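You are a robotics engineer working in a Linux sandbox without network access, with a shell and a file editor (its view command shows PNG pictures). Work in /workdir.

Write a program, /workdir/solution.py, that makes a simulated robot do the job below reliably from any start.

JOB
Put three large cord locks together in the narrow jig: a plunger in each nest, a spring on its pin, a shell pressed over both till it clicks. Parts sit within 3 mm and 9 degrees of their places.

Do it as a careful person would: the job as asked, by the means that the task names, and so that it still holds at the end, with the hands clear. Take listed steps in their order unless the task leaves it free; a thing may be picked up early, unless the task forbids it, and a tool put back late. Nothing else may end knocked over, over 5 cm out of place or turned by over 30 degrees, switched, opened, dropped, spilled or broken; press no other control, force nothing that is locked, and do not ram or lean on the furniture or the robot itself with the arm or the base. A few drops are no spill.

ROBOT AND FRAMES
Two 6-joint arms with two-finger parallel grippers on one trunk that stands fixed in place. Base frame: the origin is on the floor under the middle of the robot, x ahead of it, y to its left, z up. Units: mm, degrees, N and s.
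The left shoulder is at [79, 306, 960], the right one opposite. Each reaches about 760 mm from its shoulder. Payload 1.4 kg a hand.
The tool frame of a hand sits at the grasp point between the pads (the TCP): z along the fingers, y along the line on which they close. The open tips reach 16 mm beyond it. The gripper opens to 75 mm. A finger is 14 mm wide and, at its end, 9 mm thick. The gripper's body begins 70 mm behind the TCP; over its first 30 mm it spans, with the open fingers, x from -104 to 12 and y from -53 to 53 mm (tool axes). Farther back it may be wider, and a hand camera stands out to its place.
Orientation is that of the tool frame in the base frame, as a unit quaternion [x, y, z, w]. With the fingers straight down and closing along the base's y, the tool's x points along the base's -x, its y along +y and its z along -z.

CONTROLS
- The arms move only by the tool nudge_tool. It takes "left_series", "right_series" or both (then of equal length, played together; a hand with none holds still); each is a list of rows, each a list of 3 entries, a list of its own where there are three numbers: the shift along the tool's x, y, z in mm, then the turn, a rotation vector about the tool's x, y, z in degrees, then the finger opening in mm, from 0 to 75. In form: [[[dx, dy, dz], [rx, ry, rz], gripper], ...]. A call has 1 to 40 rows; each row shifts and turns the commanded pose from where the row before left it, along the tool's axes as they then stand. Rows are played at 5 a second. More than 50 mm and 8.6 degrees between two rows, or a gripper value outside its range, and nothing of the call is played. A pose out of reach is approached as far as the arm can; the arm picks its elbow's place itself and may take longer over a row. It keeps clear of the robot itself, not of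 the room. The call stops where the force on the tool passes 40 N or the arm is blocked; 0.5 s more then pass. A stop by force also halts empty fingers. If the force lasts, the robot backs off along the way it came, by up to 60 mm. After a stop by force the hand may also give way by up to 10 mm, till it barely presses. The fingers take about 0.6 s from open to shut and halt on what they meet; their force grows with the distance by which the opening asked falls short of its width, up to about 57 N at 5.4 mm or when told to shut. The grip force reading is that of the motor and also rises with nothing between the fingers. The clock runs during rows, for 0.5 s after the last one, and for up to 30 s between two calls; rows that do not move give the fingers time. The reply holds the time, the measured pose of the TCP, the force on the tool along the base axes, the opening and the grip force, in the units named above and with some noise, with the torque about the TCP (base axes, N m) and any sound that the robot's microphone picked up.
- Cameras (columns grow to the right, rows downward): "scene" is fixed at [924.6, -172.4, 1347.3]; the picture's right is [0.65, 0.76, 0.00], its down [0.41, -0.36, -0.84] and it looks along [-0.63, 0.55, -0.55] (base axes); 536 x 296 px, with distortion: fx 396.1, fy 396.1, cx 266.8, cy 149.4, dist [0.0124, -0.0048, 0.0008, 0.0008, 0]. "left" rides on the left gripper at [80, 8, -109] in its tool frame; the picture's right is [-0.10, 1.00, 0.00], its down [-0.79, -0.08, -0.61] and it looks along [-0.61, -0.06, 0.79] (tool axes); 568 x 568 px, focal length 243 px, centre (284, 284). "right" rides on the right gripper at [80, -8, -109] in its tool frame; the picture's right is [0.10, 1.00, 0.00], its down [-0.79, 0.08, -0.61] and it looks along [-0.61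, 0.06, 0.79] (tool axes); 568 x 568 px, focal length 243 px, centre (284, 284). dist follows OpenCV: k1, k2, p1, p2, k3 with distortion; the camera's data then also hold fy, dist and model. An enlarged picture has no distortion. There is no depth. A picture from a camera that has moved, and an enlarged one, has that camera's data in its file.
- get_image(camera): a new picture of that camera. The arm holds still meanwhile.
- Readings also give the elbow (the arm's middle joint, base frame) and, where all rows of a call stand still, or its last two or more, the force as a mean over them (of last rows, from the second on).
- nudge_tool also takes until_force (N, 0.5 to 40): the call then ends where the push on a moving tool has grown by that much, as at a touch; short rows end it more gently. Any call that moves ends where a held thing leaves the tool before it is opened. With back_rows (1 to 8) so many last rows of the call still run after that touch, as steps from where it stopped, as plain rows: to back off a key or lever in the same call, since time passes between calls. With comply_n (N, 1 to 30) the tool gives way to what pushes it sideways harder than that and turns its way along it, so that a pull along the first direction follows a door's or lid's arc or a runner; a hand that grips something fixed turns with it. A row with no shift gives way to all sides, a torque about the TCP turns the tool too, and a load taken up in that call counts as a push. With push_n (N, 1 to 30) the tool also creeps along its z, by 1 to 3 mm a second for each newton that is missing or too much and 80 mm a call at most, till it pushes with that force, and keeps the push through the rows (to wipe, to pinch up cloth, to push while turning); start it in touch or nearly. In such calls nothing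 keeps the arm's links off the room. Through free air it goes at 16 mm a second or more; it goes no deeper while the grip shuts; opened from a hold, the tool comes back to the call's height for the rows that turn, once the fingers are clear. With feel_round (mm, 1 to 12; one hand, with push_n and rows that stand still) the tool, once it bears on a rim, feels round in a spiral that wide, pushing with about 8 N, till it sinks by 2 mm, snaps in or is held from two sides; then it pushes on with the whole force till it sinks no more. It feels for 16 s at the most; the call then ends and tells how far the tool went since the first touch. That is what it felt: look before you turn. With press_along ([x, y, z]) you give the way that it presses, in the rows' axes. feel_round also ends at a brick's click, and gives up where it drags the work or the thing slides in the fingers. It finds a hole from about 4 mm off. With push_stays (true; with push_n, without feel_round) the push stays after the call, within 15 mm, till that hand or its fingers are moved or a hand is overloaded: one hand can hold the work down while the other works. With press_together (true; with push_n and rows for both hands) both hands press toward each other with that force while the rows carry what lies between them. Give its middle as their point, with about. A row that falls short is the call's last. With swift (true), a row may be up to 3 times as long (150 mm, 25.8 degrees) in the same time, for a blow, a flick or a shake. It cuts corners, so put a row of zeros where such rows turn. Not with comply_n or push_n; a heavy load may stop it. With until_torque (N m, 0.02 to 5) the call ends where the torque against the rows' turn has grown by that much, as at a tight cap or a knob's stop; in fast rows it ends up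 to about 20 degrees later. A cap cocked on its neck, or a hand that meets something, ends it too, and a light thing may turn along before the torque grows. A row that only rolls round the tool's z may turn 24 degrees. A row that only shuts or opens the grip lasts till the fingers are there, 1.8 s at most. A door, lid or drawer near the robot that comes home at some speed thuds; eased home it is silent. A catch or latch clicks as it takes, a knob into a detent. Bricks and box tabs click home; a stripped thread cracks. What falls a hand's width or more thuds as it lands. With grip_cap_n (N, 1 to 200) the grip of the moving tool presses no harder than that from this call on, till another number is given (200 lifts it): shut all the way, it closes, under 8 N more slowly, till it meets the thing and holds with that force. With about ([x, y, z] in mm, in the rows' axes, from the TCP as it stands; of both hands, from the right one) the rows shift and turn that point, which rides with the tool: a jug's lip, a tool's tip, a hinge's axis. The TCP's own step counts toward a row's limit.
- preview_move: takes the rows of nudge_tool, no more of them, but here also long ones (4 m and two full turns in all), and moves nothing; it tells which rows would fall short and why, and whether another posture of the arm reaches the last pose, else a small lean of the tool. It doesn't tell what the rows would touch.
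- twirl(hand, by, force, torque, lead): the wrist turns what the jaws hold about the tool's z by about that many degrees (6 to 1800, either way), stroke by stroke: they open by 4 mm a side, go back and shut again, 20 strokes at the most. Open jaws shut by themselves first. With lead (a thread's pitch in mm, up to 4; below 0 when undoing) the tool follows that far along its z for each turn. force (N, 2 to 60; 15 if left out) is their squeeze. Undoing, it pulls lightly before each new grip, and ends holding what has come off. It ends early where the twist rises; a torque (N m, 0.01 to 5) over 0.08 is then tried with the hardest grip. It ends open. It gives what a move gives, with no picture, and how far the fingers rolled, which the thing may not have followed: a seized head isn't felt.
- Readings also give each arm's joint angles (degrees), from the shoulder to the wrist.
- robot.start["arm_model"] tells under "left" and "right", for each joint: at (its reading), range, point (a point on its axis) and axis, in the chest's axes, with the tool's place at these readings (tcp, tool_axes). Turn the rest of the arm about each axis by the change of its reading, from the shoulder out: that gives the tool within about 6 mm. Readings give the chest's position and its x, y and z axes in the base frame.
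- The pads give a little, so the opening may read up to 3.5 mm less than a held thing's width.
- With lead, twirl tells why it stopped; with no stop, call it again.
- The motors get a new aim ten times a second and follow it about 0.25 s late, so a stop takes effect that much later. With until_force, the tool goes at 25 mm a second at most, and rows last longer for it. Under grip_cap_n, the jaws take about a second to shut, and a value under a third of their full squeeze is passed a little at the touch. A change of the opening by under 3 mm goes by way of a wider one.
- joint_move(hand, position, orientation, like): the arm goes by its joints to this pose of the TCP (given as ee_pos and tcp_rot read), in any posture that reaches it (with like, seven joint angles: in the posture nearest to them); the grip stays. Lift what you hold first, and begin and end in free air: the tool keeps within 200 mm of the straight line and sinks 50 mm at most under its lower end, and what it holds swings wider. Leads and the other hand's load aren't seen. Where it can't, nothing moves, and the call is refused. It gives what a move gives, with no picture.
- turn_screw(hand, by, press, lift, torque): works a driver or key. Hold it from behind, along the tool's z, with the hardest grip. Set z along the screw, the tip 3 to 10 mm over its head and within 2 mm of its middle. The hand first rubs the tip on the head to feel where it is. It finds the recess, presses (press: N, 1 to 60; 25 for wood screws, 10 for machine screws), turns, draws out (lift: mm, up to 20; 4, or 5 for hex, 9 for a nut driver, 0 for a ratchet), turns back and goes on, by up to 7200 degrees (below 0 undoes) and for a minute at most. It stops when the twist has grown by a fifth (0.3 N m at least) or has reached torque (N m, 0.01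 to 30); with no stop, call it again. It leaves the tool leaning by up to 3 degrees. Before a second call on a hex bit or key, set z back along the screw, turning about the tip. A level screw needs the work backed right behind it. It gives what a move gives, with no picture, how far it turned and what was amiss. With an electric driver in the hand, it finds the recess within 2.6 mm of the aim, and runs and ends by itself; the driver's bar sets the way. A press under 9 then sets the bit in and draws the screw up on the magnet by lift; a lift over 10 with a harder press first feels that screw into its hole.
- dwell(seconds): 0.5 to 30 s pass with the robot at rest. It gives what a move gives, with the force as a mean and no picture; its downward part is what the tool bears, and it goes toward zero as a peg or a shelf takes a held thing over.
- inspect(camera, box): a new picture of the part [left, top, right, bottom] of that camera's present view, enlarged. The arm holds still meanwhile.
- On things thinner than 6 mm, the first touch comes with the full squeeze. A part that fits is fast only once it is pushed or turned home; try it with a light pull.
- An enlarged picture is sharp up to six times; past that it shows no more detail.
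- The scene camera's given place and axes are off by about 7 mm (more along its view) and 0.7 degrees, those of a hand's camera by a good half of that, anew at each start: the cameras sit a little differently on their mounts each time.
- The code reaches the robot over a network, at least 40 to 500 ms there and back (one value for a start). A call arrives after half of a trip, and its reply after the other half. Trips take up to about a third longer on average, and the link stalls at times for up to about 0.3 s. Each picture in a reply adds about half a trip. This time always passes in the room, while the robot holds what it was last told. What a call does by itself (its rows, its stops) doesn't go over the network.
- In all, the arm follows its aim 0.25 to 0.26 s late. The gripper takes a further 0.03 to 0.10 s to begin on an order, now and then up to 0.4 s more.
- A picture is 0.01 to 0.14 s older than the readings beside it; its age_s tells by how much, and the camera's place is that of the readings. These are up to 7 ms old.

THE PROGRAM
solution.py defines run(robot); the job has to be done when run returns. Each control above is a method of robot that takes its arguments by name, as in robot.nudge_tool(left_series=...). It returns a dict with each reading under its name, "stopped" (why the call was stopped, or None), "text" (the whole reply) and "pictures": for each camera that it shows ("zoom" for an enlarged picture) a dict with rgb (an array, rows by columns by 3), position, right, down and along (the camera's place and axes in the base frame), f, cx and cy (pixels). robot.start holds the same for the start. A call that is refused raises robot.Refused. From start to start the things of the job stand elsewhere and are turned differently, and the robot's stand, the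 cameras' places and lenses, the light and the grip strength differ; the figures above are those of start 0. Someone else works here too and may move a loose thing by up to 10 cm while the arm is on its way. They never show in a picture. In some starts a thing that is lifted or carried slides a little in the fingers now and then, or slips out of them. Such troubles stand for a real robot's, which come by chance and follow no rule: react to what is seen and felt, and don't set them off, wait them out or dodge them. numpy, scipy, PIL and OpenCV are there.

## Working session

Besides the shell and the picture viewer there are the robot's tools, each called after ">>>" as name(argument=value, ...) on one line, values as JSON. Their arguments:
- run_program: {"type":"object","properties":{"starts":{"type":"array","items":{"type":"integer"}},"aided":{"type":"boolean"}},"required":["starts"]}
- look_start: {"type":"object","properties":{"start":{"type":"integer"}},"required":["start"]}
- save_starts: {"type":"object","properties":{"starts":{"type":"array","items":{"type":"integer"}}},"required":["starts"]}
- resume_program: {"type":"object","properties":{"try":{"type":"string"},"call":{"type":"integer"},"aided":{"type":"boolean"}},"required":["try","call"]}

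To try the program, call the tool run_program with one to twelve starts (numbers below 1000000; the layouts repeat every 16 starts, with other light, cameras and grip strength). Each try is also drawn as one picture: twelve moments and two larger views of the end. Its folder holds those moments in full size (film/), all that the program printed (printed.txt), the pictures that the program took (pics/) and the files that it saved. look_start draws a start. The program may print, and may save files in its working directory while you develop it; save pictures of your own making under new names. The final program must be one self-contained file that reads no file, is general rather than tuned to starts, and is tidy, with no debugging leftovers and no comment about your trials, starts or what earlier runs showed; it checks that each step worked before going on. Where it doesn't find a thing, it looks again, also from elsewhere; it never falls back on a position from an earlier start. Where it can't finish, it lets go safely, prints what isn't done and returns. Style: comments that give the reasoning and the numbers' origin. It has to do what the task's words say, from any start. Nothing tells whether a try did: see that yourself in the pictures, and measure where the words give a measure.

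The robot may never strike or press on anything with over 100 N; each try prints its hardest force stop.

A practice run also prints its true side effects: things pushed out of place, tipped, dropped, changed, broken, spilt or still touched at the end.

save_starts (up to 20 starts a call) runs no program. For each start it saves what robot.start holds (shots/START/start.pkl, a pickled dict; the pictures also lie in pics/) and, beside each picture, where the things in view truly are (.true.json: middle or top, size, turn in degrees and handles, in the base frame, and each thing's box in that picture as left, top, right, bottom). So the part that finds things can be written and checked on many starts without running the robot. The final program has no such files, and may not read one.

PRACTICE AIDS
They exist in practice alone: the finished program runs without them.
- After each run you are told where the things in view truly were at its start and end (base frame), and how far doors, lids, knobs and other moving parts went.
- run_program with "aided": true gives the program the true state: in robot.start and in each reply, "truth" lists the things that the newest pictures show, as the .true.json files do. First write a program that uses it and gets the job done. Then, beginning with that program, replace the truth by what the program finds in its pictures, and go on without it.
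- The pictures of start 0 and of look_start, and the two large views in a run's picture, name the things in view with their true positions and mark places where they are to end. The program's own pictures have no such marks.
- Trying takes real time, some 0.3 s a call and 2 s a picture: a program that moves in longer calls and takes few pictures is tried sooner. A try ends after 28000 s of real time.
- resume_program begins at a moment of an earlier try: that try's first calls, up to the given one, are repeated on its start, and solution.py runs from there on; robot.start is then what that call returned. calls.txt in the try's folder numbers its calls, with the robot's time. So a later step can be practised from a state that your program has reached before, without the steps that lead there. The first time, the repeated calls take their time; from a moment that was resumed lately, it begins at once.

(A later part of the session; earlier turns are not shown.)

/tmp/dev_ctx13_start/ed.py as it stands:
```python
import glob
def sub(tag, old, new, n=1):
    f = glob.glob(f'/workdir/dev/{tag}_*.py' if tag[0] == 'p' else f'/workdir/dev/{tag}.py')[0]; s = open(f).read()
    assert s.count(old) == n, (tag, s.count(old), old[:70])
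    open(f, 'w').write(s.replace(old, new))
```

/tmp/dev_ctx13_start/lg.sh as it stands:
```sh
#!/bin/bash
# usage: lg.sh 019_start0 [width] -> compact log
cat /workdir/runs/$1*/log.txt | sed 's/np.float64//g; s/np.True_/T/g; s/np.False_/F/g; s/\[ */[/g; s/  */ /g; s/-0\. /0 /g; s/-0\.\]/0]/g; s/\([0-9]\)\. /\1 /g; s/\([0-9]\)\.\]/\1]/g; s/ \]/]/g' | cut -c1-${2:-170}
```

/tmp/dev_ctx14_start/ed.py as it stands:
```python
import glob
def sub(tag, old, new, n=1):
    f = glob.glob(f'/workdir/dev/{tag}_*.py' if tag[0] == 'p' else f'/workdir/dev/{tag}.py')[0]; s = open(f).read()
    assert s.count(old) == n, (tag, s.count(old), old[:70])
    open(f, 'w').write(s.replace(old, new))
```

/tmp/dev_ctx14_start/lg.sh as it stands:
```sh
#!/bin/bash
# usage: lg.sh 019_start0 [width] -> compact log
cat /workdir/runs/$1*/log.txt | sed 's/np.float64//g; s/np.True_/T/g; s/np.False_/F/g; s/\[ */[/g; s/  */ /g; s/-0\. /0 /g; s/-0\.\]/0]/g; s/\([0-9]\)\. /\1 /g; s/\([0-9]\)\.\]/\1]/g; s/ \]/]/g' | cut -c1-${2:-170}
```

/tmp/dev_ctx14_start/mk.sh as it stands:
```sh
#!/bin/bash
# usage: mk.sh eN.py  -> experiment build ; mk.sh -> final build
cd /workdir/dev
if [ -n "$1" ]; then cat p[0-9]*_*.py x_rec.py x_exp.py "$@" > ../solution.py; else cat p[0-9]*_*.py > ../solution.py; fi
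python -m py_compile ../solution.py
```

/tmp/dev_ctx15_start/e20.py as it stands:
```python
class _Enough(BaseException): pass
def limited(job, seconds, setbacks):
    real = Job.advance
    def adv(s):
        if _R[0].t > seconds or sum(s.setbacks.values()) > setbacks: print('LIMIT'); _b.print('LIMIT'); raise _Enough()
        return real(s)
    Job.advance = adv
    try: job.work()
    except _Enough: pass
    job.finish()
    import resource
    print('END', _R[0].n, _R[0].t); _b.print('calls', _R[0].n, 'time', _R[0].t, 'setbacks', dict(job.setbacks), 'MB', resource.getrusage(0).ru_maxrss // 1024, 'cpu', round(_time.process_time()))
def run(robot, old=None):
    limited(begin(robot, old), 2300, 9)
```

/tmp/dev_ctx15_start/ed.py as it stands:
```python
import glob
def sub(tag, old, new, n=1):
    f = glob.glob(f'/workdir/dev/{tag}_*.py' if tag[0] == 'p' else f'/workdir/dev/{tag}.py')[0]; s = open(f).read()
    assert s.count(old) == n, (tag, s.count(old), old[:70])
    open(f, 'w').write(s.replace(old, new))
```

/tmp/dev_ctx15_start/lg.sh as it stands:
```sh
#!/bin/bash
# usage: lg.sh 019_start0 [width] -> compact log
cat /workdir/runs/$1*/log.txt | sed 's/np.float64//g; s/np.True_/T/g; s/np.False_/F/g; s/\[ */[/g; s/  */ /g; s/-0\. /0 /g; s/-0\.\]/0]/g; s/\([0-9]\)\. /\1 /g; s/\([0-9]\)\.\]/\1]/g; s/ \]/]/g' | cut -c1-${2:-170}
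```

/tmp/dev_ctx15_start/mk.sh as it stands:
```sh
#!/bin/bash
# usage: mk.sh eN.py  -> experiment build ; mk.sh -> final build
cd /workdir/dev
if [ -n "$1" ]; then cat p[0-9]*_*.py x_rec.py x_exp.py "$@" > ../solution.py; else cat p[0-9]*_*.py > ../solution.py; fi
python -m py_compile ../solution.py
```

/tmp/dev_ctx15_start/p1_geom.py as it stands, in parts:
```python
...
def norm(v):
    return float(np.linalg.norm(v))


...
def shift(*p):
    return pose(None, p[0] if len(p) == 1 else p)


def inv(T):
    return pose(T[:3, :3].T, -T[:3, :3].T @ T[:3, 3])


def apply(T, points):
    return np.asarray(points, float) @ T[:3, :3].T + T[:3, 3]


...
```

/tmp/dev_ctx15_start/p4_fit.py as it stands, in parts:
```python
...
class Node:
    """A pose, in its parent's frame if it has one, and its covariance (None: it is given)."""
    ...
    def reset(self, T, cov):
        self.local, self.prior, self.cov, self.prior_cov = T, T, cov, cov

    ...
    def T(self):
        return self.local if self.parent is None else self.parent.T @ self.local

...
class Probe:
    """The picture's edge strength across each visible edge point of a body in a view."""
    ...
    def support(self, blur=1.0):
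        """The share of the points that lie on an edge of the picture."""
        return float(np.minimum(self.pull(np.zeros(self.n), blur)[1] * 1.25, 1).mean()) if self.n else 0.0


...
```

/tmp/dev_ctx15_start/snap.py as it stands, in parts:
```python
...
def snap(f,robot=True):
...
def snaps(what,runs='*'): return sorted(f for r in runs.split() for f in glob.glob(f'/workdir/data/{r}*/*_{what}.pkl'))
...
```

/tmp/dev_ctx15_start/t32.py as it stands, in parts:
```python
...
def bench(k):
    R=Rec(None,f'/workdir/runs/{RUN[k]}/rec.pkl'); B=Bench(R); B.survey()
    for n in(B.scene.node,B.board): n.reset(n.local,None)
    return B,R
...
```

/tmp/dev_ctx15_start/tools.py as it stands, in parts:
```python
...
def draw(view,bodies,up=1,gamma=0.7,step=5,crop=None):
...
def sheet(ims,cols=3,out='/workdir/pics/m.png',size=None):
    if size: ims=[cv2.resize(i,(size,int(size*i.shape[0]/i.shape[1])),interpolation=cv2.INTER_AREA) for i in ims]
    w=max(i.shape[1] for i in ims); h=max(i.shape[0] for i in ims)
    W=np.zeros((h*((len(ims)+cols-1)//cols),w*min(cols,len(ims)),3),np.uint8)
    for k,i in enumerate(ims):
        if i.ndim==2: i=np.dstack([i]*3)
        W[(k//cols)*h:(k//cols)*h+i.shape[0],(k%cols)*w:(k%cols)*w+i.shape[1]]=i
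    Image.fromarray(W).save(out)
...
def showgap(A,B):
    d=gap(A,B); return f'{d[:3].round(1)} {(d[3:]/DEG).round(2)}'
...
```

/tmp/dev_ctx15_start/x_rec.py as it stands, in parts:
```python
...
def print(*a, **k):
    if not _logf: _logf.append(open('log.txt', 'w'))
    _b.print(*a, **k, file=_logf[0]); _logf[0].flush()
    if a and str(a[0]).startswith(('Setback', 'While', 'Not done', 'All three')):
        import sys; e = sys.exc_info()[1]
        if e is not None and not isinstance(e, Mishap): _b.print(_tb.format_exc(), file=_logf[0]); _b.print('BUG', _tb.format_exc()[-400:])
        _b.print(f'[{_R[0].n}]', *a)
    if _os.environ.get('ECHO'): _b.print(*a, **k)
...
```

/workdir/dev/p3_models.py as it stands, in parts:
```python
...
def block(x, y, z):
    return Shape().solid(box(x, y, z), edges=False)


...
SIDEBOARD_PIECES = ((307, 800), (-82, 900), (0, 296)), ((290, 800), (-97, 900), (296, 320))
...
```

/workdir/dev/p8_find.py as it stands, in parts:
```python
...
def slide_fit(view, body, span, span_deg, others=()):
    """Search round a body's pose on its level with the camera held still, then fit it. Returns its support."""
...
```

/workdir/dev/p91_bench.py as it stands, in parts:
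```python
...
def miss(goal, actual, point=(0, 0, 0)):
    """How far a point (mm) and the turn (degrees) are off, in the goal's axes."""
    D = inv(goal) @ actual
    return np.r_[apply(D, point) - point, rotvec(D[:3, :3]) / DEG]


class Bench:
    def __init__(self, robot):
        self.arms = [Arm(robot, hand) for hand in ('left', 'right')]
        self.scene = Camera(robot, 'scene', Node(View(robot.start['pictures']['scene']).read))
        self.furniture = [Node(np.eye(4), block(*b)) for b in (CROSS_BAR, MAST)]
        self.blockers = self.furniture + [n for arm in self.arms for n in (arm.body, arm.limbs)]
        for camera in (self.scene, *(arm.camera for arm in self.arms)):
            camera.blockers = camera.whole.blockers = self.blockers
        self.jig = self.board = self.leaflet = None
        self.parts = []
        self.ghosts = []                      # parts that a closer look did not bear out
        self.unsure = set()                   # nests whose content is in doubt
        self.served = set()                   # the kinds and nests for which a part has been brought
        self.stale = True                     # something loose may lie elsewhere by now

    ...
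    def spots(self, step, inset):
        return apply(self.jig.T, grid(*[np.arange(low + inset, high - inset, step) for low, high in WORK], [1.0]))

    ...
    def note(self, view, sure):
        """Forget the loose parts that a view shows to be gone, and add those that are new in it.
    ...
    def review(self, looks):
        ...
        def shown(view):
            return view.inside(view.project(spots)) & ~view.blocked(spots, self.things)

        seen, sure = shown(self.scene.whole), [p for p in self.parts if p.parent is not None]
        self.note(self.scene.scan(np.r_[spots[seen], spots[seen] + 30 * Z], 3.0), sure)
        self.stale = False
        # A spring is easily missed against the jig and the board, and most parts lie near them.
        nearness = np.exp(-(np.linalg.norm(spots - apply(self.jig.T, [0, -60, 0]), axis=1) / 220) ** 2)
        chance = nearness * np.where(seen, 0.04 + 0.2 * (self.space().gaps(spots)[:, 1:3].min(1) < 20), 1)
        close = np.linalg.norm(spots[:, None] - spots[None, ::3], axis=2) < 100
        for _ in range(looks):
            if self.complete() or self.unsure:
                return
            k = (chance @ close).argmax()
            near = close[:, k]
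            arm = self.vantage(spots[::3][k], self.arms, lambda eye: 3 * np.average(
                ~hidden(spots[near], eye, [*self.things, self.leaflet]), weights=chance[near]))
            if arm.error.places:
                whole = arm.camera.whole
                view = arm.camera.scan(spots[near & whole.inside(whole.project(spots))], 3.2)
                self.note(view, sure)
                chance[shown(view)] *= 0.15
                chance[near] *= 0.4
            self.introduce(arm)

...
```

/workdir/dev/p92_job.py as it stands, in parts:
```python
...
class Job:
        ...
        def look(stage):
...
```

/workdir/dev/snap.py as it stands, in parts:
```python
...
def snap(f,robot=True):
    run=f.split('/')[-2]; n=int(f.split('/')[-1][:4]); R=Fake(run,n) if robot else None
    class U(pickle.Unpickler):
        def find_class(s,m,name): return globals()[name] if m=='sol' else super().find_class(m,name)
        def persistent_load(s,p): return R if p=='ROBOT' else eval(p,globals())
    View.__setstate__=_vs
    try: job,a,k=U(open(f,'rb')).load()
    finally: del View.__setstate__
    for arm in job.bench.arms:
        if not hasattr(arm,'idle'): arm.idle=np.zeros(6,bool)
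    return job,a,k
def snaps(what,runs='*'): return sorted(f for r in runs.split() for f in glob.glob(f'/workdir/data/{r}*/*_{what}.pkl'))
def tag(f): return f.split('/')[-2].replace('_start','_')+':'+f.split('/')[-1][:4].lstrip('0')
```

View /workdir/pics/m.png

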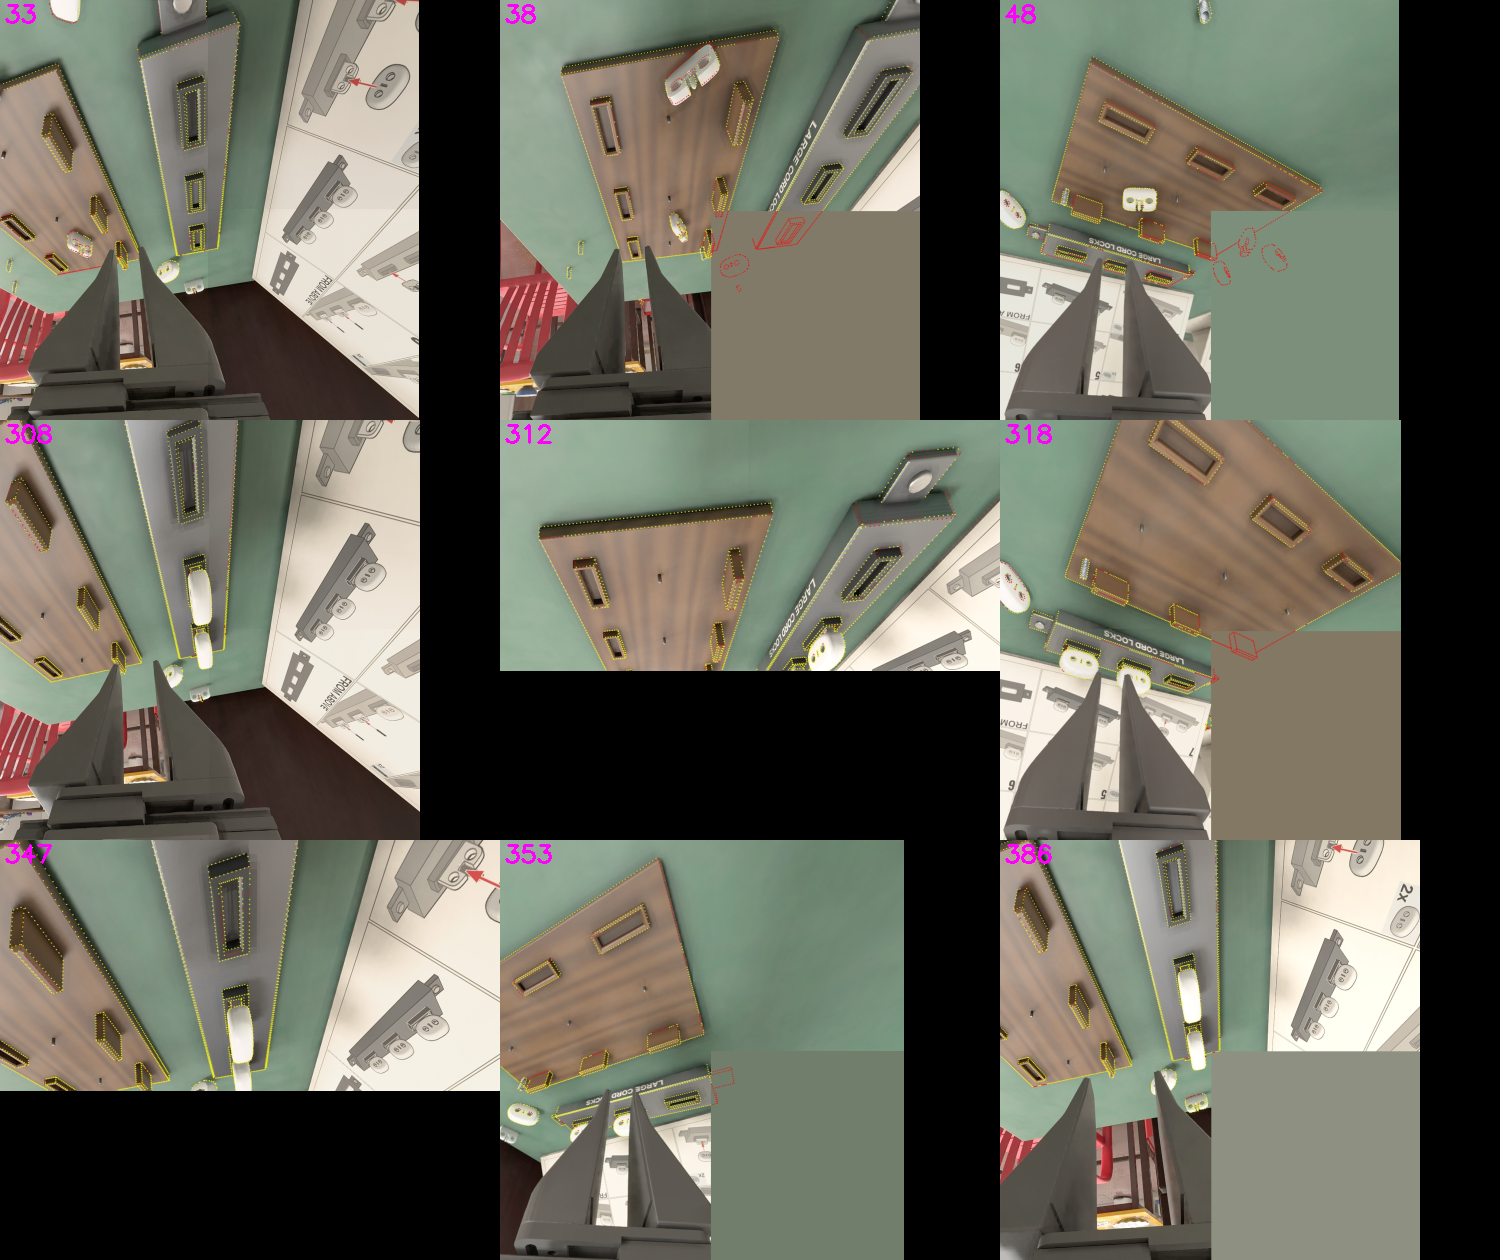

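```bash
cd /workdir/dev; cat > /tmp/e4.py <<'EOF'
from ed import sub
sub('p91', '''        close = np.linalg.norm(spots[:, None] - spots[None, ::3], axis=2) < 100
        for _ in range(looks):
''', '''        close = np.linalg.norm(spots[:, None] - spots[None, ::3], axis=2) < 100
        for target in self.searched:
            chance[np.linalg.norm(spots - target, axis=1) < 100] *= 0.6
        for _ in range(looks):
''')
sub('p91', '''            near = close[:, k]
''', '''            near = close[:, k]
            self.searched.append(spots[::3][k])
''')
sub('p91', '''                chance[shown(view)] *= 0.15
                chance[near] *= 0.4
''', '''                chance[near] *= np.where(shown(view)[near], 0.06, 0.4)
''')
sub('p91', '''        self.unsure = set()                   # nests whose content is in doubt
''', '''        self.searched = []                    # where the hands have looked for missing parts
        self.unsure = set()                   # nests whose content is in doubt
''')
s=open('snap.py').read()
s=s.replace("    return job,a,k\n","    if not hasattr(job.bench,'searched'): job.bench.searched=[]\n    return job,a,k\n")
open('snap.py','w').write(s)
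EOF
PYTHONPATH=. python /tmp/e4.py; ./lg.sh 038_start48 170 | awk '/FETCH spring/{c++} c==1' | head -48; ./lg.sh 038_start47 170 | sed -n 255,285p
```

```text
FETCH spring 0 t=107 call 60
 grasp left cost 0.0 (seat 0.0) [53.9 -284.1 8.4] axis [0.9 0.3 0] tilt 18 rough False stroke None cpu 1
 fix 62 left 0.96
 obs 66 jigo- brdo- fngs80 m-1.7+0.0
 obs 66 spo100 sps100 | sp [-0.7 0.8 0] [-0.1 0 0]
 confirm 66 spring [53.2 -283.3 8.4] up [0 0 1] doubt 0.0 nest None home False moved [-0.7 0.8 0]
 grasp left cost 0.0 (seat 0.0) [53.2 -283.3 8.4] axis [0.9 0.3 0] tilt 18 rough False stroke None cpu 0
 obs 69 jigo- brdo- fngs84 sps100 spo100 m-1.8-0.1
 at 13.1 miss [-1.9 -2.3 -1.5 -0.4 0.4 0.1] side -2.3 F0 n1 
 obs 72 jigo- brdo- fngs83 sps99 spo100 m-1.8-0.1
 at 13.1 miss [-1.3 -0.8 -0.7 -0.3 0.6 0] side -1.3 F1 n1 
 obs 75 jigo- brdo- fngs84 sps99 spo100 m-1.8-0.0
 at 13.1 miss [-0.6 -0.8 -0.2 -0.2 0.6 0] side -0.9 F2 n1 
 obs 78 jigo- brdo- fngs80 sps99 spo100 m-1.8-0.0
 at 0.0 miss [-1.4 0.3 -0.8 -0.1 0.6 -0.1] side -0.8 F3 n1 
 grip 79 0 4.0 
 obs 82 jigo- brdo- fngs94 sps96 spo98 | sp [-0.3 0 -0.9] [0 0 0] m-1.8-0.2
 target t=144 final True [-68.6 -0.2 41] up [0 0 1] tilt 18 cpu 0
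 fix 84 left 0.85
 obs 86 jigo86 brdo93 fngs95 pls99 plo98 sps100 spo99 m-1.8-0.5
 obs 89 jigo88 brdo92 fngs94 pls99 plo98 sps99 spo79 | sp [0.6 0 0.6] [0 0 0] m-1.9-0.4
 slid 0.0
 at 12.3 miss [-2.1 -1.1 -0.8 0.4 0.2 0.3] side 0.0 F1 n1 
 obs 92 jigo88 brdo93 fngs94 pls100 plo95 sps81 spo90 m-1.9-0.5
 slid 0.0
 at 12.3 miss [-0.3 0.5 -0.2 0.5 0.4 0.5] side 0.6 F1 n1 
 obs 95 jigo88 brdo93 fngs93 pls99 plo94 sps96 spo92 m-2.0-0.4
 slid 0.0
 at 12.3 miss [0.3 -0.2 -0.9 0.6 0.4 0.3] side -0.3 F1 n1 
 obs 98 jigo88 brdo95 fngs92 m-2.0-0.3
 at 5.0 miss [0.4 -0.4 4.1 0.7 0.4 0.3] side -0.5 F9 n1 
 BLOCKED
 obs 102 jigo89 brdo93 fngs94 pls97 plo93 sps100 spo80 | sp [0.6 0 0.7] [0 0 0] m-2.0-0.3
 slid 0.0
 at 12.3 miss [-1.1 -1 -0.9 -0.5 -0.1 0.8] side -0.4 F0 n1 
 obs 105 jigo88 brdo95 fngs92 m-2.1-0.2
 at 5.0 miss [0 -0.5 4.1 -0.5 0.2 0.7] side -0.4 F9 n1 
 BLOCKED
 obs 109 jigo88 brdo91 fngs92 pls98 plo96 sps100 spo88 m-2.1-0.4
 slid 0.0
 at 12.3 miss [-0.7 -1 -1.2 -0.5 0 0.5] side -0.6 F1 n1 
 obs 113 jigo89 brdo95 fngs94 pls98 plo96 sps91 spo96 m-2.1-0.4
 slid 0.0
 at 12.3 miss [-0.2 0.3 0.3 -0.5 -0.1 0.7] side 0.4 F1 n2 
 obs 116 jigo89 brdo94 fngs93 m-2.2-0.1
 at 5.0 miss [0 -0.3 0.4 -0.4 -0.1 0.5] side -0.3 F1 n1 
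 grip 117 13.0 12.6 
 obs 120 jigo89 brdo91 fngs96 m-2.2-0.3
 found plunger [223.9 -7.3 11.4] up [0 0 1] doubt 0.0 nest None home False
 grasp right cost 22.9 (seat 0.0) [223.9 -7.3 11.4] axis [0 1 0] tilt 54 rough True stroke None cpu 27
 fix 389 right 0.94
 obs 393 jigo- brdo- fngs- m-1.0+0.0
 obs 393 plo94 pls- | pl [-2.7 -1.3 0.1] [0.2 -0.1 -1.1]
 confirm 393 plunger [222.6 -7 11.5] up [0 0 1] doubt 0.0 nest None home False moved [-0.7 1.1 0.1]
 grasp right cost 22.9 (seat 0.0) [222.6 -7 11.5] axis [0 1 0] tilt 55 rough True stroke None cpu 2
 obs 396 jigo- brdo- fngs- pls- plo85 m-1.0+0.0
 at 20.2 miss [-2.3 1.2 0.6 0.5 -0.2 0] side 2.2 F2 n1 
 obs 400 jigo- brdo- fngs- pls- plo87 m-1.0+0.0
 at 20.2 miss [-1.4 -0.2 -0.2 0.5 0 0.2] side 0.3 F2 n2 
 obs 403 jigo- brdo- fngs- pls- plo88 m-1.0-0.0
 at 0.0 miss [-0.1 0.7 -0.2 0.3 0.4 0.1] side 0.5 F3 n1 
 grip 404 0 5.4 
 obs 407 jigo- brdo- fngs100 pls- plo74 m-1.0+0.0
 target t=967 final False [-5 -259 11.4] up [0 0 1] tilt 54 cpu 0
 fix 409 right 0.91
 obs 411 jigo- brdo87 fngs90 pls98 plo78 | pl [-1.4 0.1 2] [0.2 -1.2 0.1] m-1.1-0.2
 obs 414 jigo- brdo87 fngs92 pls99 plo82 m-1.0+0.0
 at 5.0 miss [-0.8 -0.2 1.1 -0.6 -0.6 0.7] side 0.8 F2 n1 
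 slide 415 [0 0 -5.8] [-0.4 0 2.8] None
 grip 416 14.4 14.2 
 obs 421 jigo- brdo88 fngs87 m-1.2-0.4
 obs 421 plo91 pls98 | pl [-1.5 1.4 0.1] [-0.1 0.1 -0.2]
 confirm 421 plunger [-5.8 -259.7 11.5] up [0 0 1] doubt 0.1 nest None home False moved [0.4 -0.3 -0.6]
FETCH plunger 0 t=988 call 421
 grasp left cost 0.2 (seat 0.0) [-5.8 -259.7 11.5] axis [0 1 0] tilt 27 rough False stroke None cpu 0
 fix 424 left 0.92
 obs 428 jigo- brdo93 fngs88 m-0.8-0.3
 obs 428 plo96 pls97 | pl [-0.1 0 0.1] [-0.1 -0.1 4.1]
 confirm 428 plunger [-5.8 -259.8 11.5] up [0 0 1] doubt 0.0 nest None home False moved [0 -0.1 0]
```

```bash
cd /workdir/dev; cat > /tmp/e5.py <<'EOF'
from ed import sub
sub('p92', '''                held.local, seen[own, held] = held.prior @ shift(0, 0, slide), 1.0
''', '''                held.local = held.prior @ shift(*miss(held.prior, held.local)[:2], slide)
                seen[own, held] = 1.0
''')
EOF
PYTHONPATH=. python /tmp/e5.py; pkill -f dump.py; ./mk.sh e20.py; cat > w7.py <<'EOF'
from snap import *
job,(view,sure),k=snap('/workdir/data/038_start47/0027_note.pkl'); B=job.bench
B.blockers[6:7]=[Node(B.jig.T, block(*piece)) for piece in SIDEBOARD_PIECES]; view.blockers=B.blockers
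B.note(view,sure)
for p in B.parts: print(p.kind.name,apply(inv(B.jig.T),p.T[:3,3]).round(1),p.doubt)
EOF
OMP_NUM_THREADS=1 python w7.py
```

```text
shell [150.3 -43.5  14.1] 0
plunger [  35.8 -128.9   20.1] 0
shell [-170.2 -112.2   14. ] 0
shell [-147.1  -47.4   14. ] 0
plunger [223.   -6.7  11.4] 0
plunger [-104.1 -125.8   20.1] 0
spring [  65.  -247.5    8.4] 0
spring [ 121.3 -283.2    8.4] 0
spring [ 99.4 -95.7  17. ] 0
```

>>> run_program(starts=[35,46])

```text
start 35: the program ran to its end; ended at 2333 s after 854 calls; force stops 0; side effects: none; picture: runs/039_start35/film.png
truly, at the start (base frame, mm): large lock plunger middle [356.0, -90.0, 755.0], turned -134.0 degrees; large lock spring middle [338.0, 93.0, 748.0], turned -122.0 degrees; large lock plunger middle [586.0, -228.0, 752.0], turned 72.0 degrees; large lock spring middle [334.0, 10.0, 748.0], turned 81.0 degrees; large lock plunger middle [604.0, -92.0, 752.0], turned -106.0 degrees; large lock shell middle [458.0, -203.0, 754.0], turned -88.0 degrees; large lock shell middle [317.0, -56.0, 754.0], turned -159.0 degrees; large lock shell middle [430.0, -27.0, 763.0], turned -18.0 degrees; buckle socket half middle [206.0, 187.0, 746.0], turned -43.0 degrees; lock parts board middle [453.0, -59.0, 756.0], turned -45.0 degrees; leaflet middle [647.0, 163.0, 873.0], turned -26.0 degrees; leaflet middle [342.0, 519.0, 873.0], turned -45.0 degrees
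truly, at the end (base frame, mm): large lock plunger middle [550.0, 37.0, 770.0], turned -45.0 degrees; large lock spring middle [549.0, 37.0, 781.0], turned 71.0 degrees; large lock plunger middle [444.0, -112.0, 764.0], turned 139.0 degrees; large lock spring middle [541.0, -119.0, 757.0], turned 65.0 degrees; large lock shell middle [550.0, 37.0, 779.0], turned -45.0 degrees; large lock shell middle [501.0, 86.0, 779.0], turned -45.0 degrees; large lock shell middle [429.0, -27.0, 763.0], turned -18.0 degrees; leaflet middle [342.0, 519.0, 873.0], turned -45.0 degrees; buckle socket half middle [141.0, 253.0, 746.0], turned -37.0 degrees; buckle socket half middle [206.0, 187.0, 746.0], turned -43.0 degrees
truly, parts that move: first sideboard drawer slides from 0 (shut) to 300 (open) mm: 0 at the start, 0 to 0 on the way, 0 at the end; first sideboard door turns from 0 (shut) to 88 (open) degrees: 0 at the start, 0 to 0 on the way, 0 at the end
[172] Setback: the shell does not lie where it was seen
[297] Setback: the plunger does not lie where it was seen
[454] Setback: the plunger does not lie where it was seen
[514] Setback: the plunger does not lie where it was seen
[538] Setback: the plunger does not lie where it was seen
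[577] Setback: the plunger does not lie where it was seen
[660] Setback: no plunger was found
[786] Setback: the plunger does not lie where it was seen
[815] Setback: the plunger is not where it should be
[851] Setback: the fingers did not get round the plunger
LIMIT
[854] Not done: the plunger of nest 3.
[854] Not done: the spring of nest 3.
[854] Not done: the shell of nest 3.
calls 854 time 2332.7 setbacks {0: 1, 1: 1, 2: 8} MB 315 cpu 1216

start 46: the program ran to its end; ended at 976 s after 462 calls; force stops 0; side effects: none; picture: runs/039_start46/film.png
truly, at the start (base frame, mm): large lock plunger middle [531.0, 379.0, 752.0], turned 22.0 degrees; large lock plunger middle [597.0, 289.0, 755.0], turned -9.0 degrees; large lock plunger middle [621.0, 220.0, 752.0], turned -171.0 degrees; large lock spring middle [349.0, 361.0, 748.0], turned 170.0 degrees; large lock shell middle [617.0, 370.0, 754.0], turned 4.0 degrees; large lock shell middle [393.0, 163.0, 754.0], turned -17.0 degrees; large lock shell middle [301.0, 292.0, 754.0], turned 75.0 degrees; buckle socket half middle [113.0, 278.0, 746.0], turned 2.0 degrees; buckle prong half middle [115.0, 184.0, 746.0], turned -8.0 degrees; lock parts board middle [462.0, 278.0, 756.0], turned 0.0 degrees; leaflet middle [423.0, 571.0, 873.0], turned -5.0 degrees; leaflet middle [-25.0, 609.0, 873.0], turned 0.0 degrees
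truly, at the end (base frame, mm): large lock plunger middle [530.0, 415.0, 770.0], turned 0.0 degrees; large lock spring middle [530.0, 415.0, 781.0], turned 64.0 degrees; large lock shell middle [462.0, 415.0, 779.0], turned 1.0 degrees; large lock shell middle [394.0, 415.0, 779.0], turned 0.0 degrees; large lock shell middle [530.0, 415.0, 779.0], turned 0.0 degrees; leaflet middle [423.0, 571.0, 873.0], turned -5.0 degrees; leaflet middle [-25.0, 609.0, 873.0], turned 0.0 degrees; buckle socket half middle [113.0, 278.0, 746.0], turned 2.0 degrees
truly, parts that move: first sideboard drawer slides from 0 (shut) to 300 (open) mm: 0 at the start, 0 to 0 on the way, 0 at the end; first sideboard door turns from 0 (shut) to 88 (open) degrees: 0 at the start, 0 to 0 on the way, 0 at the end
[462] All three cord locks are put together.
calls 462 time 976.4 setbacks {} MB 270 cpu 334
```

```bash
cd /workdir/dev; (OMP_NUM_THREADS=1 timeout 1500 python dump.py 039_start35 860 > /dev/null 2>&1 &); ./lg.sh 039_start35 150 | grep -E "note|found|gone|review|Setback|confirm|FETCH|grasp|target|BLOCK|MOVED|order|PUT" | cut -c1-130
```

```text
order ['pl0', 'sp0', 'sh0', 'pl1', 'pl2', 'sp1', 'sp2', 'sh1', 'sh2'] cpu 2
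review t=12
 note 26 cpu 21 unsure set()
 found shell [-39.1 -131 22.7] up [0.1 0 1] doubt 0.0 nest None home False
 found shell [-98.5 -232.1 14] up [0.1 0 1] doubt 0.0 nest None home False
 found shell [105.9 -235.7 14.1] up [0.1 0 1] doubt 0.0 nest None home False
 found plunger [-47.4 -227.7 15.3] up [-1 0 0] doubt 0.0 nest None home False
 found plunger [215.1 -162.5 11.4] up [0 0 1] doubt 0.0 nest None home False
 found plunger [130.6 -53.4 11.4] up [0 0 1] doubt 0.0 nest None home False
 found spring [107 -114.9 17] up [0 0 1] doubt 0.0 nest None home False
 found spring [-133.4 -172.6 8.4] up [0 0 1] doubt 0.0 nest None home False
 found spring [-189.2 -111.3 8.4] up [0 0 1] doubt 0.0 nest None home False
FETCH plunger 0 t=12 call 26
 grasp right cost 5.6 (seat 0.0) [215.1 -162.5 11.4] axis [1 0 0] tilt 39 rough False stroke None cpu 0
 MOVED board [60.8 60.5 0] [0 0 -3.9]
 confirm 34 plunger [214.8 -162.6 11.4] up [0 0 1] doubt 0.0 nest None home False moved [-0.3 0.2 0]
review t=71
 note 50 cpu 16 unsure set()
 found spring [35 -26 11.3] up [0 1 0] doubt 0.0 nest None home False
 found spring [-14.4 -24.8 11.3] up [0 1 0] doubt 0.0 nest None home False
 found spring [-35 -26.1 11.3] up [0 1 0] doubt 0.0 nest None home False
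FETCH plunger 0 t=90 call 50
 grasp right cost 18.1 (seat 8.2) [214.8 -162.6 11.4] axis [0 1 0] tilt 27 rough False stroke None cpu 34
 confirm 56 plunger [214.7 -162.6 11.4] up [0 0 1] doubt 0.0 nest None home False moved [0 0.1 0]
 grasp right cost 18.1 (seat 8.2) [214.7 -162.6 11.4] axis [0 1 0] tilt 27 rough False stroke None cpu 0
 target t=158 final False [-155 -79 11.4] up [0 0 1] tilt 27 cpu 0
 confirm 81 plunger [-153.4 -75.2 11.4] up [0 0 1] doubt 0.0 nest None home False moved [0.2 0.3 -0.2]
FETCH plunger 0 t=182 call 81
 grasp left cost 11.9 (seat 8.2) [-153.4 -75.2 11.4] axis [0 -1 0] tilt 3 rough False stroke None cpu 0
 confirm 90 plunger [-153.6 -75.1 11.3] up [0 0 1] doubt 0.0 nest None home False moved [-0.1 0.2 -0.1]
 grasp left cost 12.0 (seat 8.2) [-153.6 -75.1 11.3] axis [0 -1 0] tilt 3 rough False stroke None cpu 0
 target t=232 final True [-68.5 0 29.8] up [0 0 1] tilt 3 cpu 0
FETCH spring 0 t=295 call 133
 grasp left cost 0.0 (seat 0.0) [-189.2 -111.3 8.4] axis [0.5 0.9 0] tilt 18 rough False stroke None cpu 2
 confirm 139 spring [-189.5 -111.3 8.3] up [0 0 1] doubt 0.0 nest None home False moved [-0.3 0.2 -0.1]
 grasp left cost 0.0 (seat 0.0) [-189.5 -111.3 8.3] axis [0.5 0.9 0] tilt 18 rough False stroke None cpu 0
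 target t=326 final True [-68.6 -0.4 41.2] up [0 0 1] tilt 18 cpu 0
FETCH shell 0 t=358 call 166
 grasp left cost 2.2 (seat 1.7) [-39.1 -131 22.7] axis [0 -1 0] tilt 28 rough False stroke None cpu 0
Setback: the shell does not lie where it was seen
review t=372
 note 189 cpu 9 unsure set()
 found shell [-46.2 -128.7 14.1] up [0.1 0 1] doubt 0.0 nest None home False
FETCH shell 0 t=381 call 189
 grasp left cost 3.7 (seat 1.7) [-98.5 -232.1 14] axis [0 1 0] tilt 18 rough False stroke None cpu 0
 confirm 196 shell [-98.5 -232 14.1] up [0.1 0 1] doubt 0.0 nest None home False moved [0 0 0.1]
 grasp left cost 3.9 (seat 1.7) [-98.5 -232 14.1] axis [0 -1 0] tilt 5 rough False stroke None cpu 0
 target t=439 final True [-68.1 0.2 38.9] up [0 0 1] tilt 10 cpu 0
FETCH plunger 1 t=521 call 246
 grasp right cost 14.6 (seat 6.5) [130.6 -53.4 11.4] axis [0 1 0] tilt 36 rough False stroke None cpu 33
 confirm 253 plunger [131 -53.6 11.6] up [0 0 1] doubt 0.0 nest None home False moved [0.2 -0.4 0.2]
 grasp right cost 14.6 (seat 6.5) [131 -53.6 11.6] axis [0 1 0] tilt 36 rough False stroke None cpu 0
 target t=592 final False [25 -184 11.4] up [0 0 1] tilt 35 cpu 0
Setback: the plunger does not lie where it was seen
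review t=656
 note 314 cpu 13 unsure set()
 found plunger [-1.9 -184.1 11.4] up [0 0 1] doubt 2.6 nest None home False
FETCH plunger 1 t=662 call 314
 grasp left cost 10.6 (seat 6.5) [-1.9 -184.1 11.4] axis [0 -1 0] tilt 21 rough False stroke None cpu 0
 confirm 320 plunger [3.2 -182.6 15.3] up [-1 0 0] doubt 2.9 nest None home False moved [4.6 -2.6 3.9]
 grasp right cost 24.3 (seat 6.5) [3.2 -182.6 15.3] axis [0 1 0] tilt 30 rough False stroke None cpu 27
FETCH plunger 1 t=693 call 320
 grasp right cost 19.9 (seat 6.5) [-47.4 -227.7 15.3] axis [0 -1 0] tilt 57 rough False stroke None cpu 29
 confirm 327 plunger [-47.3 -227.7 15.4] up [-1 0 0] doubt 0.0 nest None home False moved [0.1 -0.1 0.1]
 grasp right cost 20.1 (seat 6.5) [-47.3 -227.7 15.4] axis [0 -1 0] tilt 57 rough False stroke None cpu 0
 target t=766 final False [-125 -259 11.4] up [0 0 1] tilt 32 cpu 0
 confirm 352 plunger [-126.5 -257.9 11.4] up [0 0 1] doubt 0.0 nest None home False moved [0.6 0.2 0.1]
FETCH plunger 1 t=792 call 352
 grasp left cost 8.0 (seat 6.5) [-126.5 -257.9 11.4] axis [0 -1 0] tilt 21 rough False stroke None cpu 0
 confirm 359 plunger [-126.3 -258 11.5] up [0 0 1] doubt 0.0 nest None home False moved [0.1 -0.2 0.1]
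 grasp left cost 8.0 (seat 6.5) [-126.3 -258 11.5] axis [0 -1 0] tilt 21 rough False stroke None cpu 0
 target t=832 final True [0 0 29.8] up [0 0 1] tilt 20 cpu 0
FETCH plunger 2 t=872 call 389
 grasp right cost 22.0 (seat 4.1) [3.2 -182.6 15.3] axis [0 1 0] tilt 30 rough False stroke None cpu 23
 confirm 396 shell [-0.2 -185.3 13.9] up [0.2 0 -1] doubt 1.7 nest None home False moved [-4.3 0.5 -1.4]
FETCH plunger 2 t=914 call 396
review t=914
 note 412 cpu 13 unsure set()
 gone shell [-0.2 -185.3 13.9] up [0.2 0 -1] doubt 1.7 nest None home False
 found spring [7.9 -24.2 11.2] up [0 1 0] doubt 0.2 nest None home False
 note 417 cpu 43 unsure set()
 note 422 cpu 8 unsure set()
 note 427 cpu 13 unsure set()
 found shell [-25.7 -135.8 14.1] up [0 0 1] doubt 0.0 nest None home False
 note 433 cpu 15 unsure set()
 note 439 cpu 46 unsure set()
 note 443 cpu 0 unsure set()
 note 448 cpu 8 unsure set()
 found plunger [50 -190.1 11.4] up [0 0 1] doubt 2.9 nest None home False
 grasp left cost 8.8 (seat 4.1) [50 -190.1 11.4] axis [0 -1 0] tilt 36 rough False stroke None cpu 0
Setback: the plunger does not lie where it was seen
review t=1163
 note 472 cpu 13 unsure set()
 gone shell [-25.7 -135.8 14.1] up [0 0 1] doubt 0.0 nest None home False
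 found plunger [4.6 -185.4 15.3] up [-1 0 0] doubt 1.7 nest None home False
FETCH plunger 2 t=1173 call 472
 grasp right cost 18.5 (seat 4.1) [4.6 -185.4 15.3] axis [0 1 0] tilt 30 rough False stroke None cpu 31
 confirm 479 shell [7.5 -184.4 13.6] up [0 0 -1] doubt 1.6 nest None home False moved [2.7 -1.3 -1.7]
FETCH plunger 2 t=1221 call 479
review t=1221
 note 496 cpu 10 unsure set()
 gone shell [7.5 -184.4 13.6] up [0 0 -1] doubt 1.6 nest None home False
 note 501 cpu 6 unsure set()
 note 508 cpu 50 unsure set()
 found shell [-34.3 -138 14.1] up [0 0 1] doubt 0.7 nest None home False
 found plunger [-92.9 -22 24] up [-1 0 0] doubt 1.9 nest None home False
 grasp left cost 36.7 (seat 4.1) [-92.9 -22 24] axis [0 0 1] tilt 0 rough False stroke None cpu 42
Setback: the plunger does not lie where it was seen
review t=1337
 note 532 cpu 12 unsure set()
 gone shell [-34.3 -138 14.1] up [0 0 1] doubt 0.7 nest None home False
 found plunger [-1.7 -184.1 11.4] up [0 0 1] doubt 2.5 nest None home False
FETCH plunger 2 t=1347 call 532
 grasp left cost 8.5 (seat 4.1) [-1.7 -184.1 11.4] axis [0 -1 0] tilt 36 rough False stroke None cpu 0
Setback: the plunger does not lie where it was seen
review t=1385
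 note 555 cpu 14 unsure set()
 found plunger [-2 -184.1 11.4] up [0 0 1] doubt 5.6 nest None home False
 note 559 cpu 8 unsure set()
 note 564 cpu 24 unsure set()
 note 570 cpu 11 unsure set()
 gone plunger [-2 -184.1 11.4] up [0 0 1] doubt 5.6 nest None home False
 found shell [-32.7 -137.7 14.1] up [0 0 1] doubt 0.0 nest None home False
 found plunger [45.5 -195 11.3] up [0 0 1] doubt 2.8 nest None home False
FETCH plunger 2 t=1482 call 570
 grasp right cost 13.8 (seat 4.1) [45.5 -195 11.3] axis [0 -1 0] tilt 21 rough False stroke None cpu 30
Setback: the plunger does not lie where it was seen
review t=1535
 note 594 cpu 9 unsure set()
 gone shell [-32.7 -137.7 14.1] up [0 0 1] doubt 0.0 nest None home False
 found plunger [4.6 -185.4 15.3] up [-1 0 0] doubt 1.7 nest None home False
FETCH plunger 2 t=1540 call 594
 grasp right cost 19.5 (seat 4.1) [4.6 -185.4 15.3] axis [0 1 0] tilt 30 rough False stroke None cpu 22
 confirm 601 shell [3.8 -184.5 13.8] up [0.1 0 -1] doubt 2.2 nest None home False moved [0.1 1.2 -1.5]
FETCH plunger 2 t=1588 call 601
review t=1588
 note 618 cpu 10 unsure set()
 gone shell [3.8 -184.5 13.8] up [0.1 0 -1] doubt 2.2 nest None home False
 note 622 cpu 13 unsure set()
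 note 628 cpu 33 unsure set()
 found spring [-32.1 -32.5 11.2] up [0 1 0] doubt 1.1 nest None home False
 found spring [34.4 -31.6 11.3] up [0 1 0] doubt 0.8 nest None home False
 found spring [4.1 -32.1 11.2] up [0 1 0] doubt 0.0 nest None home False
 note 635 cpu 46 unsure set()
 found plunger [46.7 -196.6 11.4] up [0 0 1] doubt 5.7 nest None home False
 note 639 cpu 1 unsure set()
 note 645 cpu 27 unsure set()
 gone plunger [46.7 -196.6 11.4] up [0 0 1] doubt 5.7 nest None home False
 note 650 cpu 2 unsure set()
 note 655 cpu 25 unsure set()
 found spring [121.3 -129.1 8.4] up [0 0 1] doubt 0.3 nest None home False
 note 660 cpu 13 unsure set()
Setback: no plunger was found
FETCH spring 1 t=1868 call 661
 grasp left cost 0.0 (seat 0.0) [-133.4 -172.6 8.4] axis [0.9 0.3 0] tilt 24 rough False stroke None cpu 5
 confirm 668 spring [-133.3 -172.6 8.4] up [0 0 1] doubt 0.0 nest None home False moved [0 0 0]
 grasp left cost 0.0 (seat 0.0) [-133.3 -172.6 8.4] axis [0.3 0.9 0] tilt 24 rough False stroke None cpu 0
 target t=1917 final True [0.1 0 41.2] up [0 0 1] tilt 25 cpu 0
FETCH shell 1 t=1952 call 700
 grasp right cost 6.5 (seat 1.9) [105.9 -235.7 14.1] axis [1 0 0] tilt 37 rough False stroke None cpu 0
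 confirm 707 shell [105.7 -235.7 14.1] up [0.1 0 1] doubt 0.0 nest None home False moved [-0.1 0.2 0.1]
 grasp right cost 6.4 (seat 1.9) [105.7 -235.7 14.1] axis [1 0 0] tilt 37 rough False stroke None cpu 0
 target t=2009 final True [0.3 0.1 39.1] up [0 0 1] tilt 36 cpu 0
 BLOCKED
FETCH plunger 2 t=2092 call 764
review t=2092
 note 780 cpu 12 unsure set()
 gone spring [-32.1 -32.5 11.2] up [0 1 0] doubt 1.1 nest None home False
 gone spring [34.4 -31.6 11.3] up [0 1 0] doubt 0.8 nest None home False
 gone spring [4.1 -32.1 11.2] up [0 1 0] doubt 0.0 nest None home False
 gone spring [121.3 -129.1 8.4] up [0 0 1] doubt 0.3 nest None home False
 found plunger [4.6 -185.4 15.3] up [-1 0 0] doubt 1.7 nest None home False
 grasp right cost 18.9 (seat 4.1) [4.6 -185.4 15.3] axis [0 -1 0] tilt 54 rough False stroke None cpu 28
Setback: the plunger does not lie where it was seen
review t=2156
 note 803 cpu 13 unsure set()
 found plunger [4.6 -185.4 15.3] up [-1 0 0] doubt 4.7 nest None home False
FETCH plunger 2 t=2162 call 803
 grasp right cost 23.0 (seat 4.1) [4.6 -185.4 15.3] axis [0 1 0] tilt 36 rough False stroke None cpu 28
 confirm 810 plunger [5.3 -184.1 15.4] up [-1 0 0] doubt 1.7 nest None home False moved [1.4 0.4 0]
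 grasp right cost 22.1 (seat 4.1) [5.3 -184.1 15.4] axis [0 1 0] tilt 30 rough False stroke None cpu 0
Setback: the plunger is not where it should be
FETCH plunger 2 t=2230 call 816
 grasp right cost 22.6 (seat 4.1) [5.3 -184.1 15.4] axis [0 1 0] tilt 33 rough False stroke None cpu 29
 confirm 820 plunger [0.9 -186.5 15.4] up [-1 0 0] doubt 2.8 nest None home False moved [-4.7 1.5 0]
 grasp right cost 24.2 (seat 4.1) [0.9 -186.5 15.4] axis [0 1 0] tilt 30 rough False stroke None cpu 0
 BLOCKED
 BLOCKED
 BLOCKED
Setback: the fingers did not get round the plunger
```

```bash
cd /workdir/dev; python - <<'EOF'
import cv2,glob
f=sorted(glob.glob('/workdir/runs/039_start35/n*.jpg'))[0]; im=cv2.imread(f); print(im.shape); s=1400/im.shape[1]; cv2.imwrite('/workdir/pics/m.png',cv2.resize(im,None,fx=min(s,1),fy=min(s,1),interpolation=cv2.INTER_AREA))
EOF
```

```text
(1326, 1578, 3)
```

View /workdir/pics/m.png

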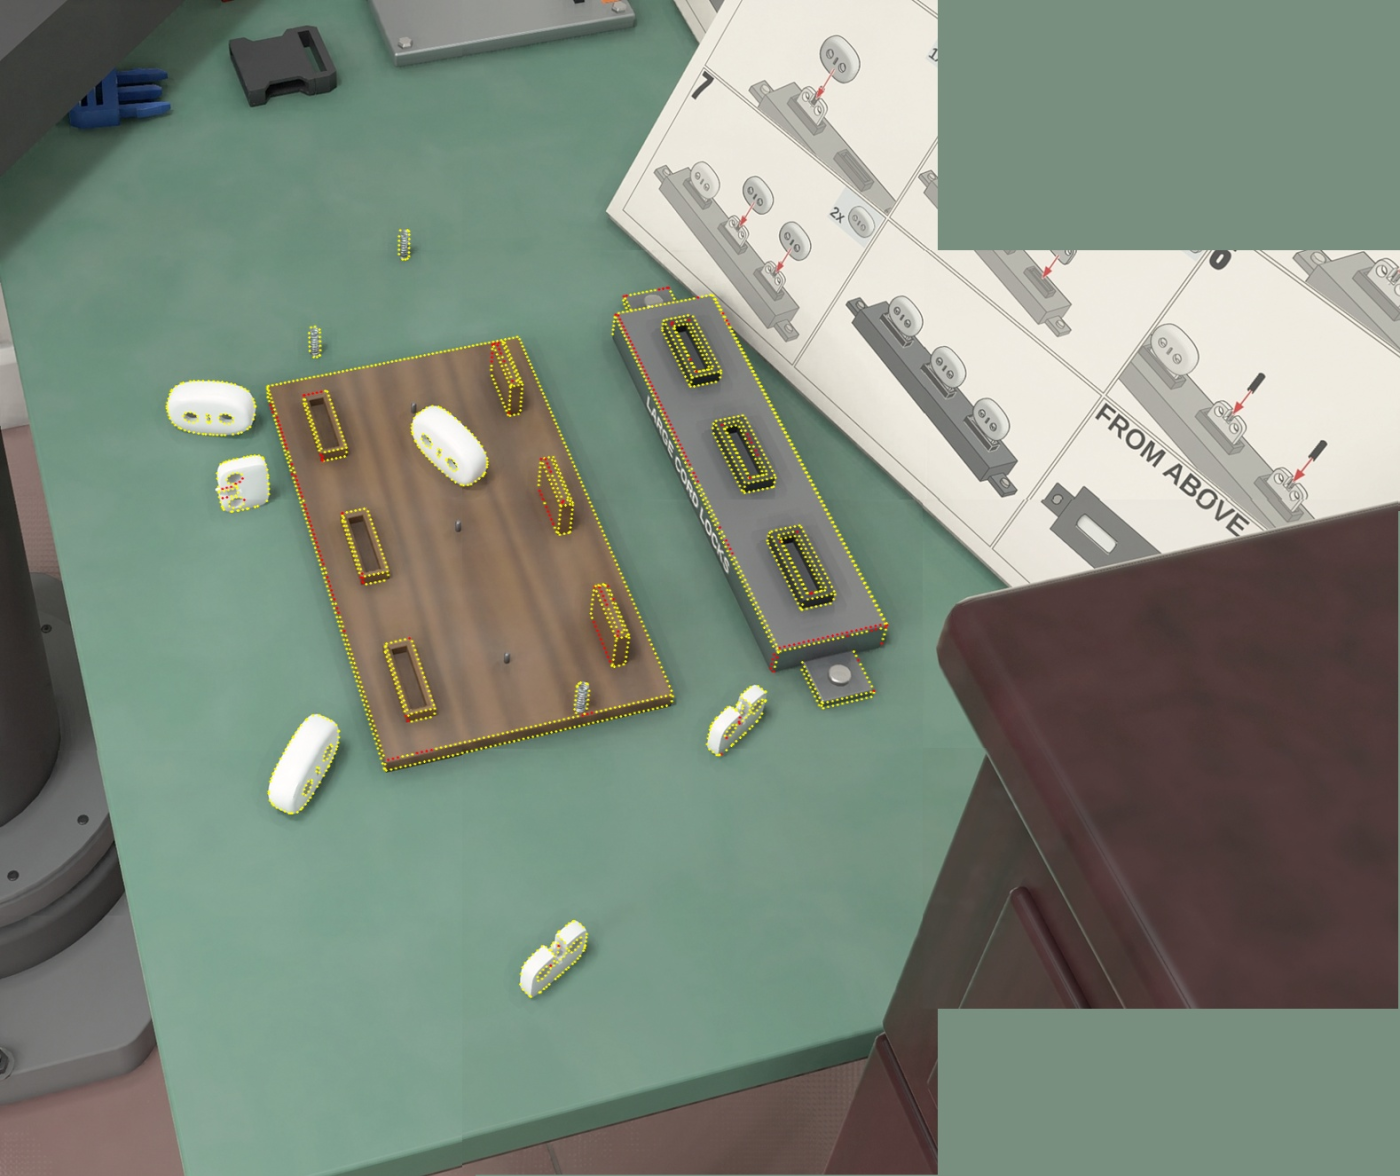

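```bash
cd /workdir/dev; cat > w8.py <<'EOF'
from snap import *
f=snaps('confirm','039_start35')[0]; print(f)
job,a,k=snap(f); B=job.bench; T0=B.board.T
whole, close = B.scene.look(), B.scene.look(B.board.T[:3, 3], 130)
ims=[]
for view,span in ((whole,125),(close,6)):
    p=Probe(view,B.board,B.things,4,4.0); print(p.n,p.whole,p.support())
    ims.append(draw(view,[B.board],2,step=3))
    s=slide_fit(view,B.board,span,span/4,B.things); p=Probe(view,B.board,B.things,4,4.0); print(s,showgap(B.board.T,T0),p.n,p.whole,p.support())
    ims.append(draw(view,[B.board],2,step=3)); B.board.reset(T0,None)
sheet(ims,2,size=760)
EOF
OMP_NUM_THREADS=1 python w8.py
```

```text
Traceback (most recent call last):
  File "/workdir/dev/w8.py", line 2, in <module>
    f=snaps('confirm','039_start35')[0]; print(f)
      ~~~~~~~~~~~~~~~~~~~~~~~~~~~~~~^^^
IndexError: list index out of range
```

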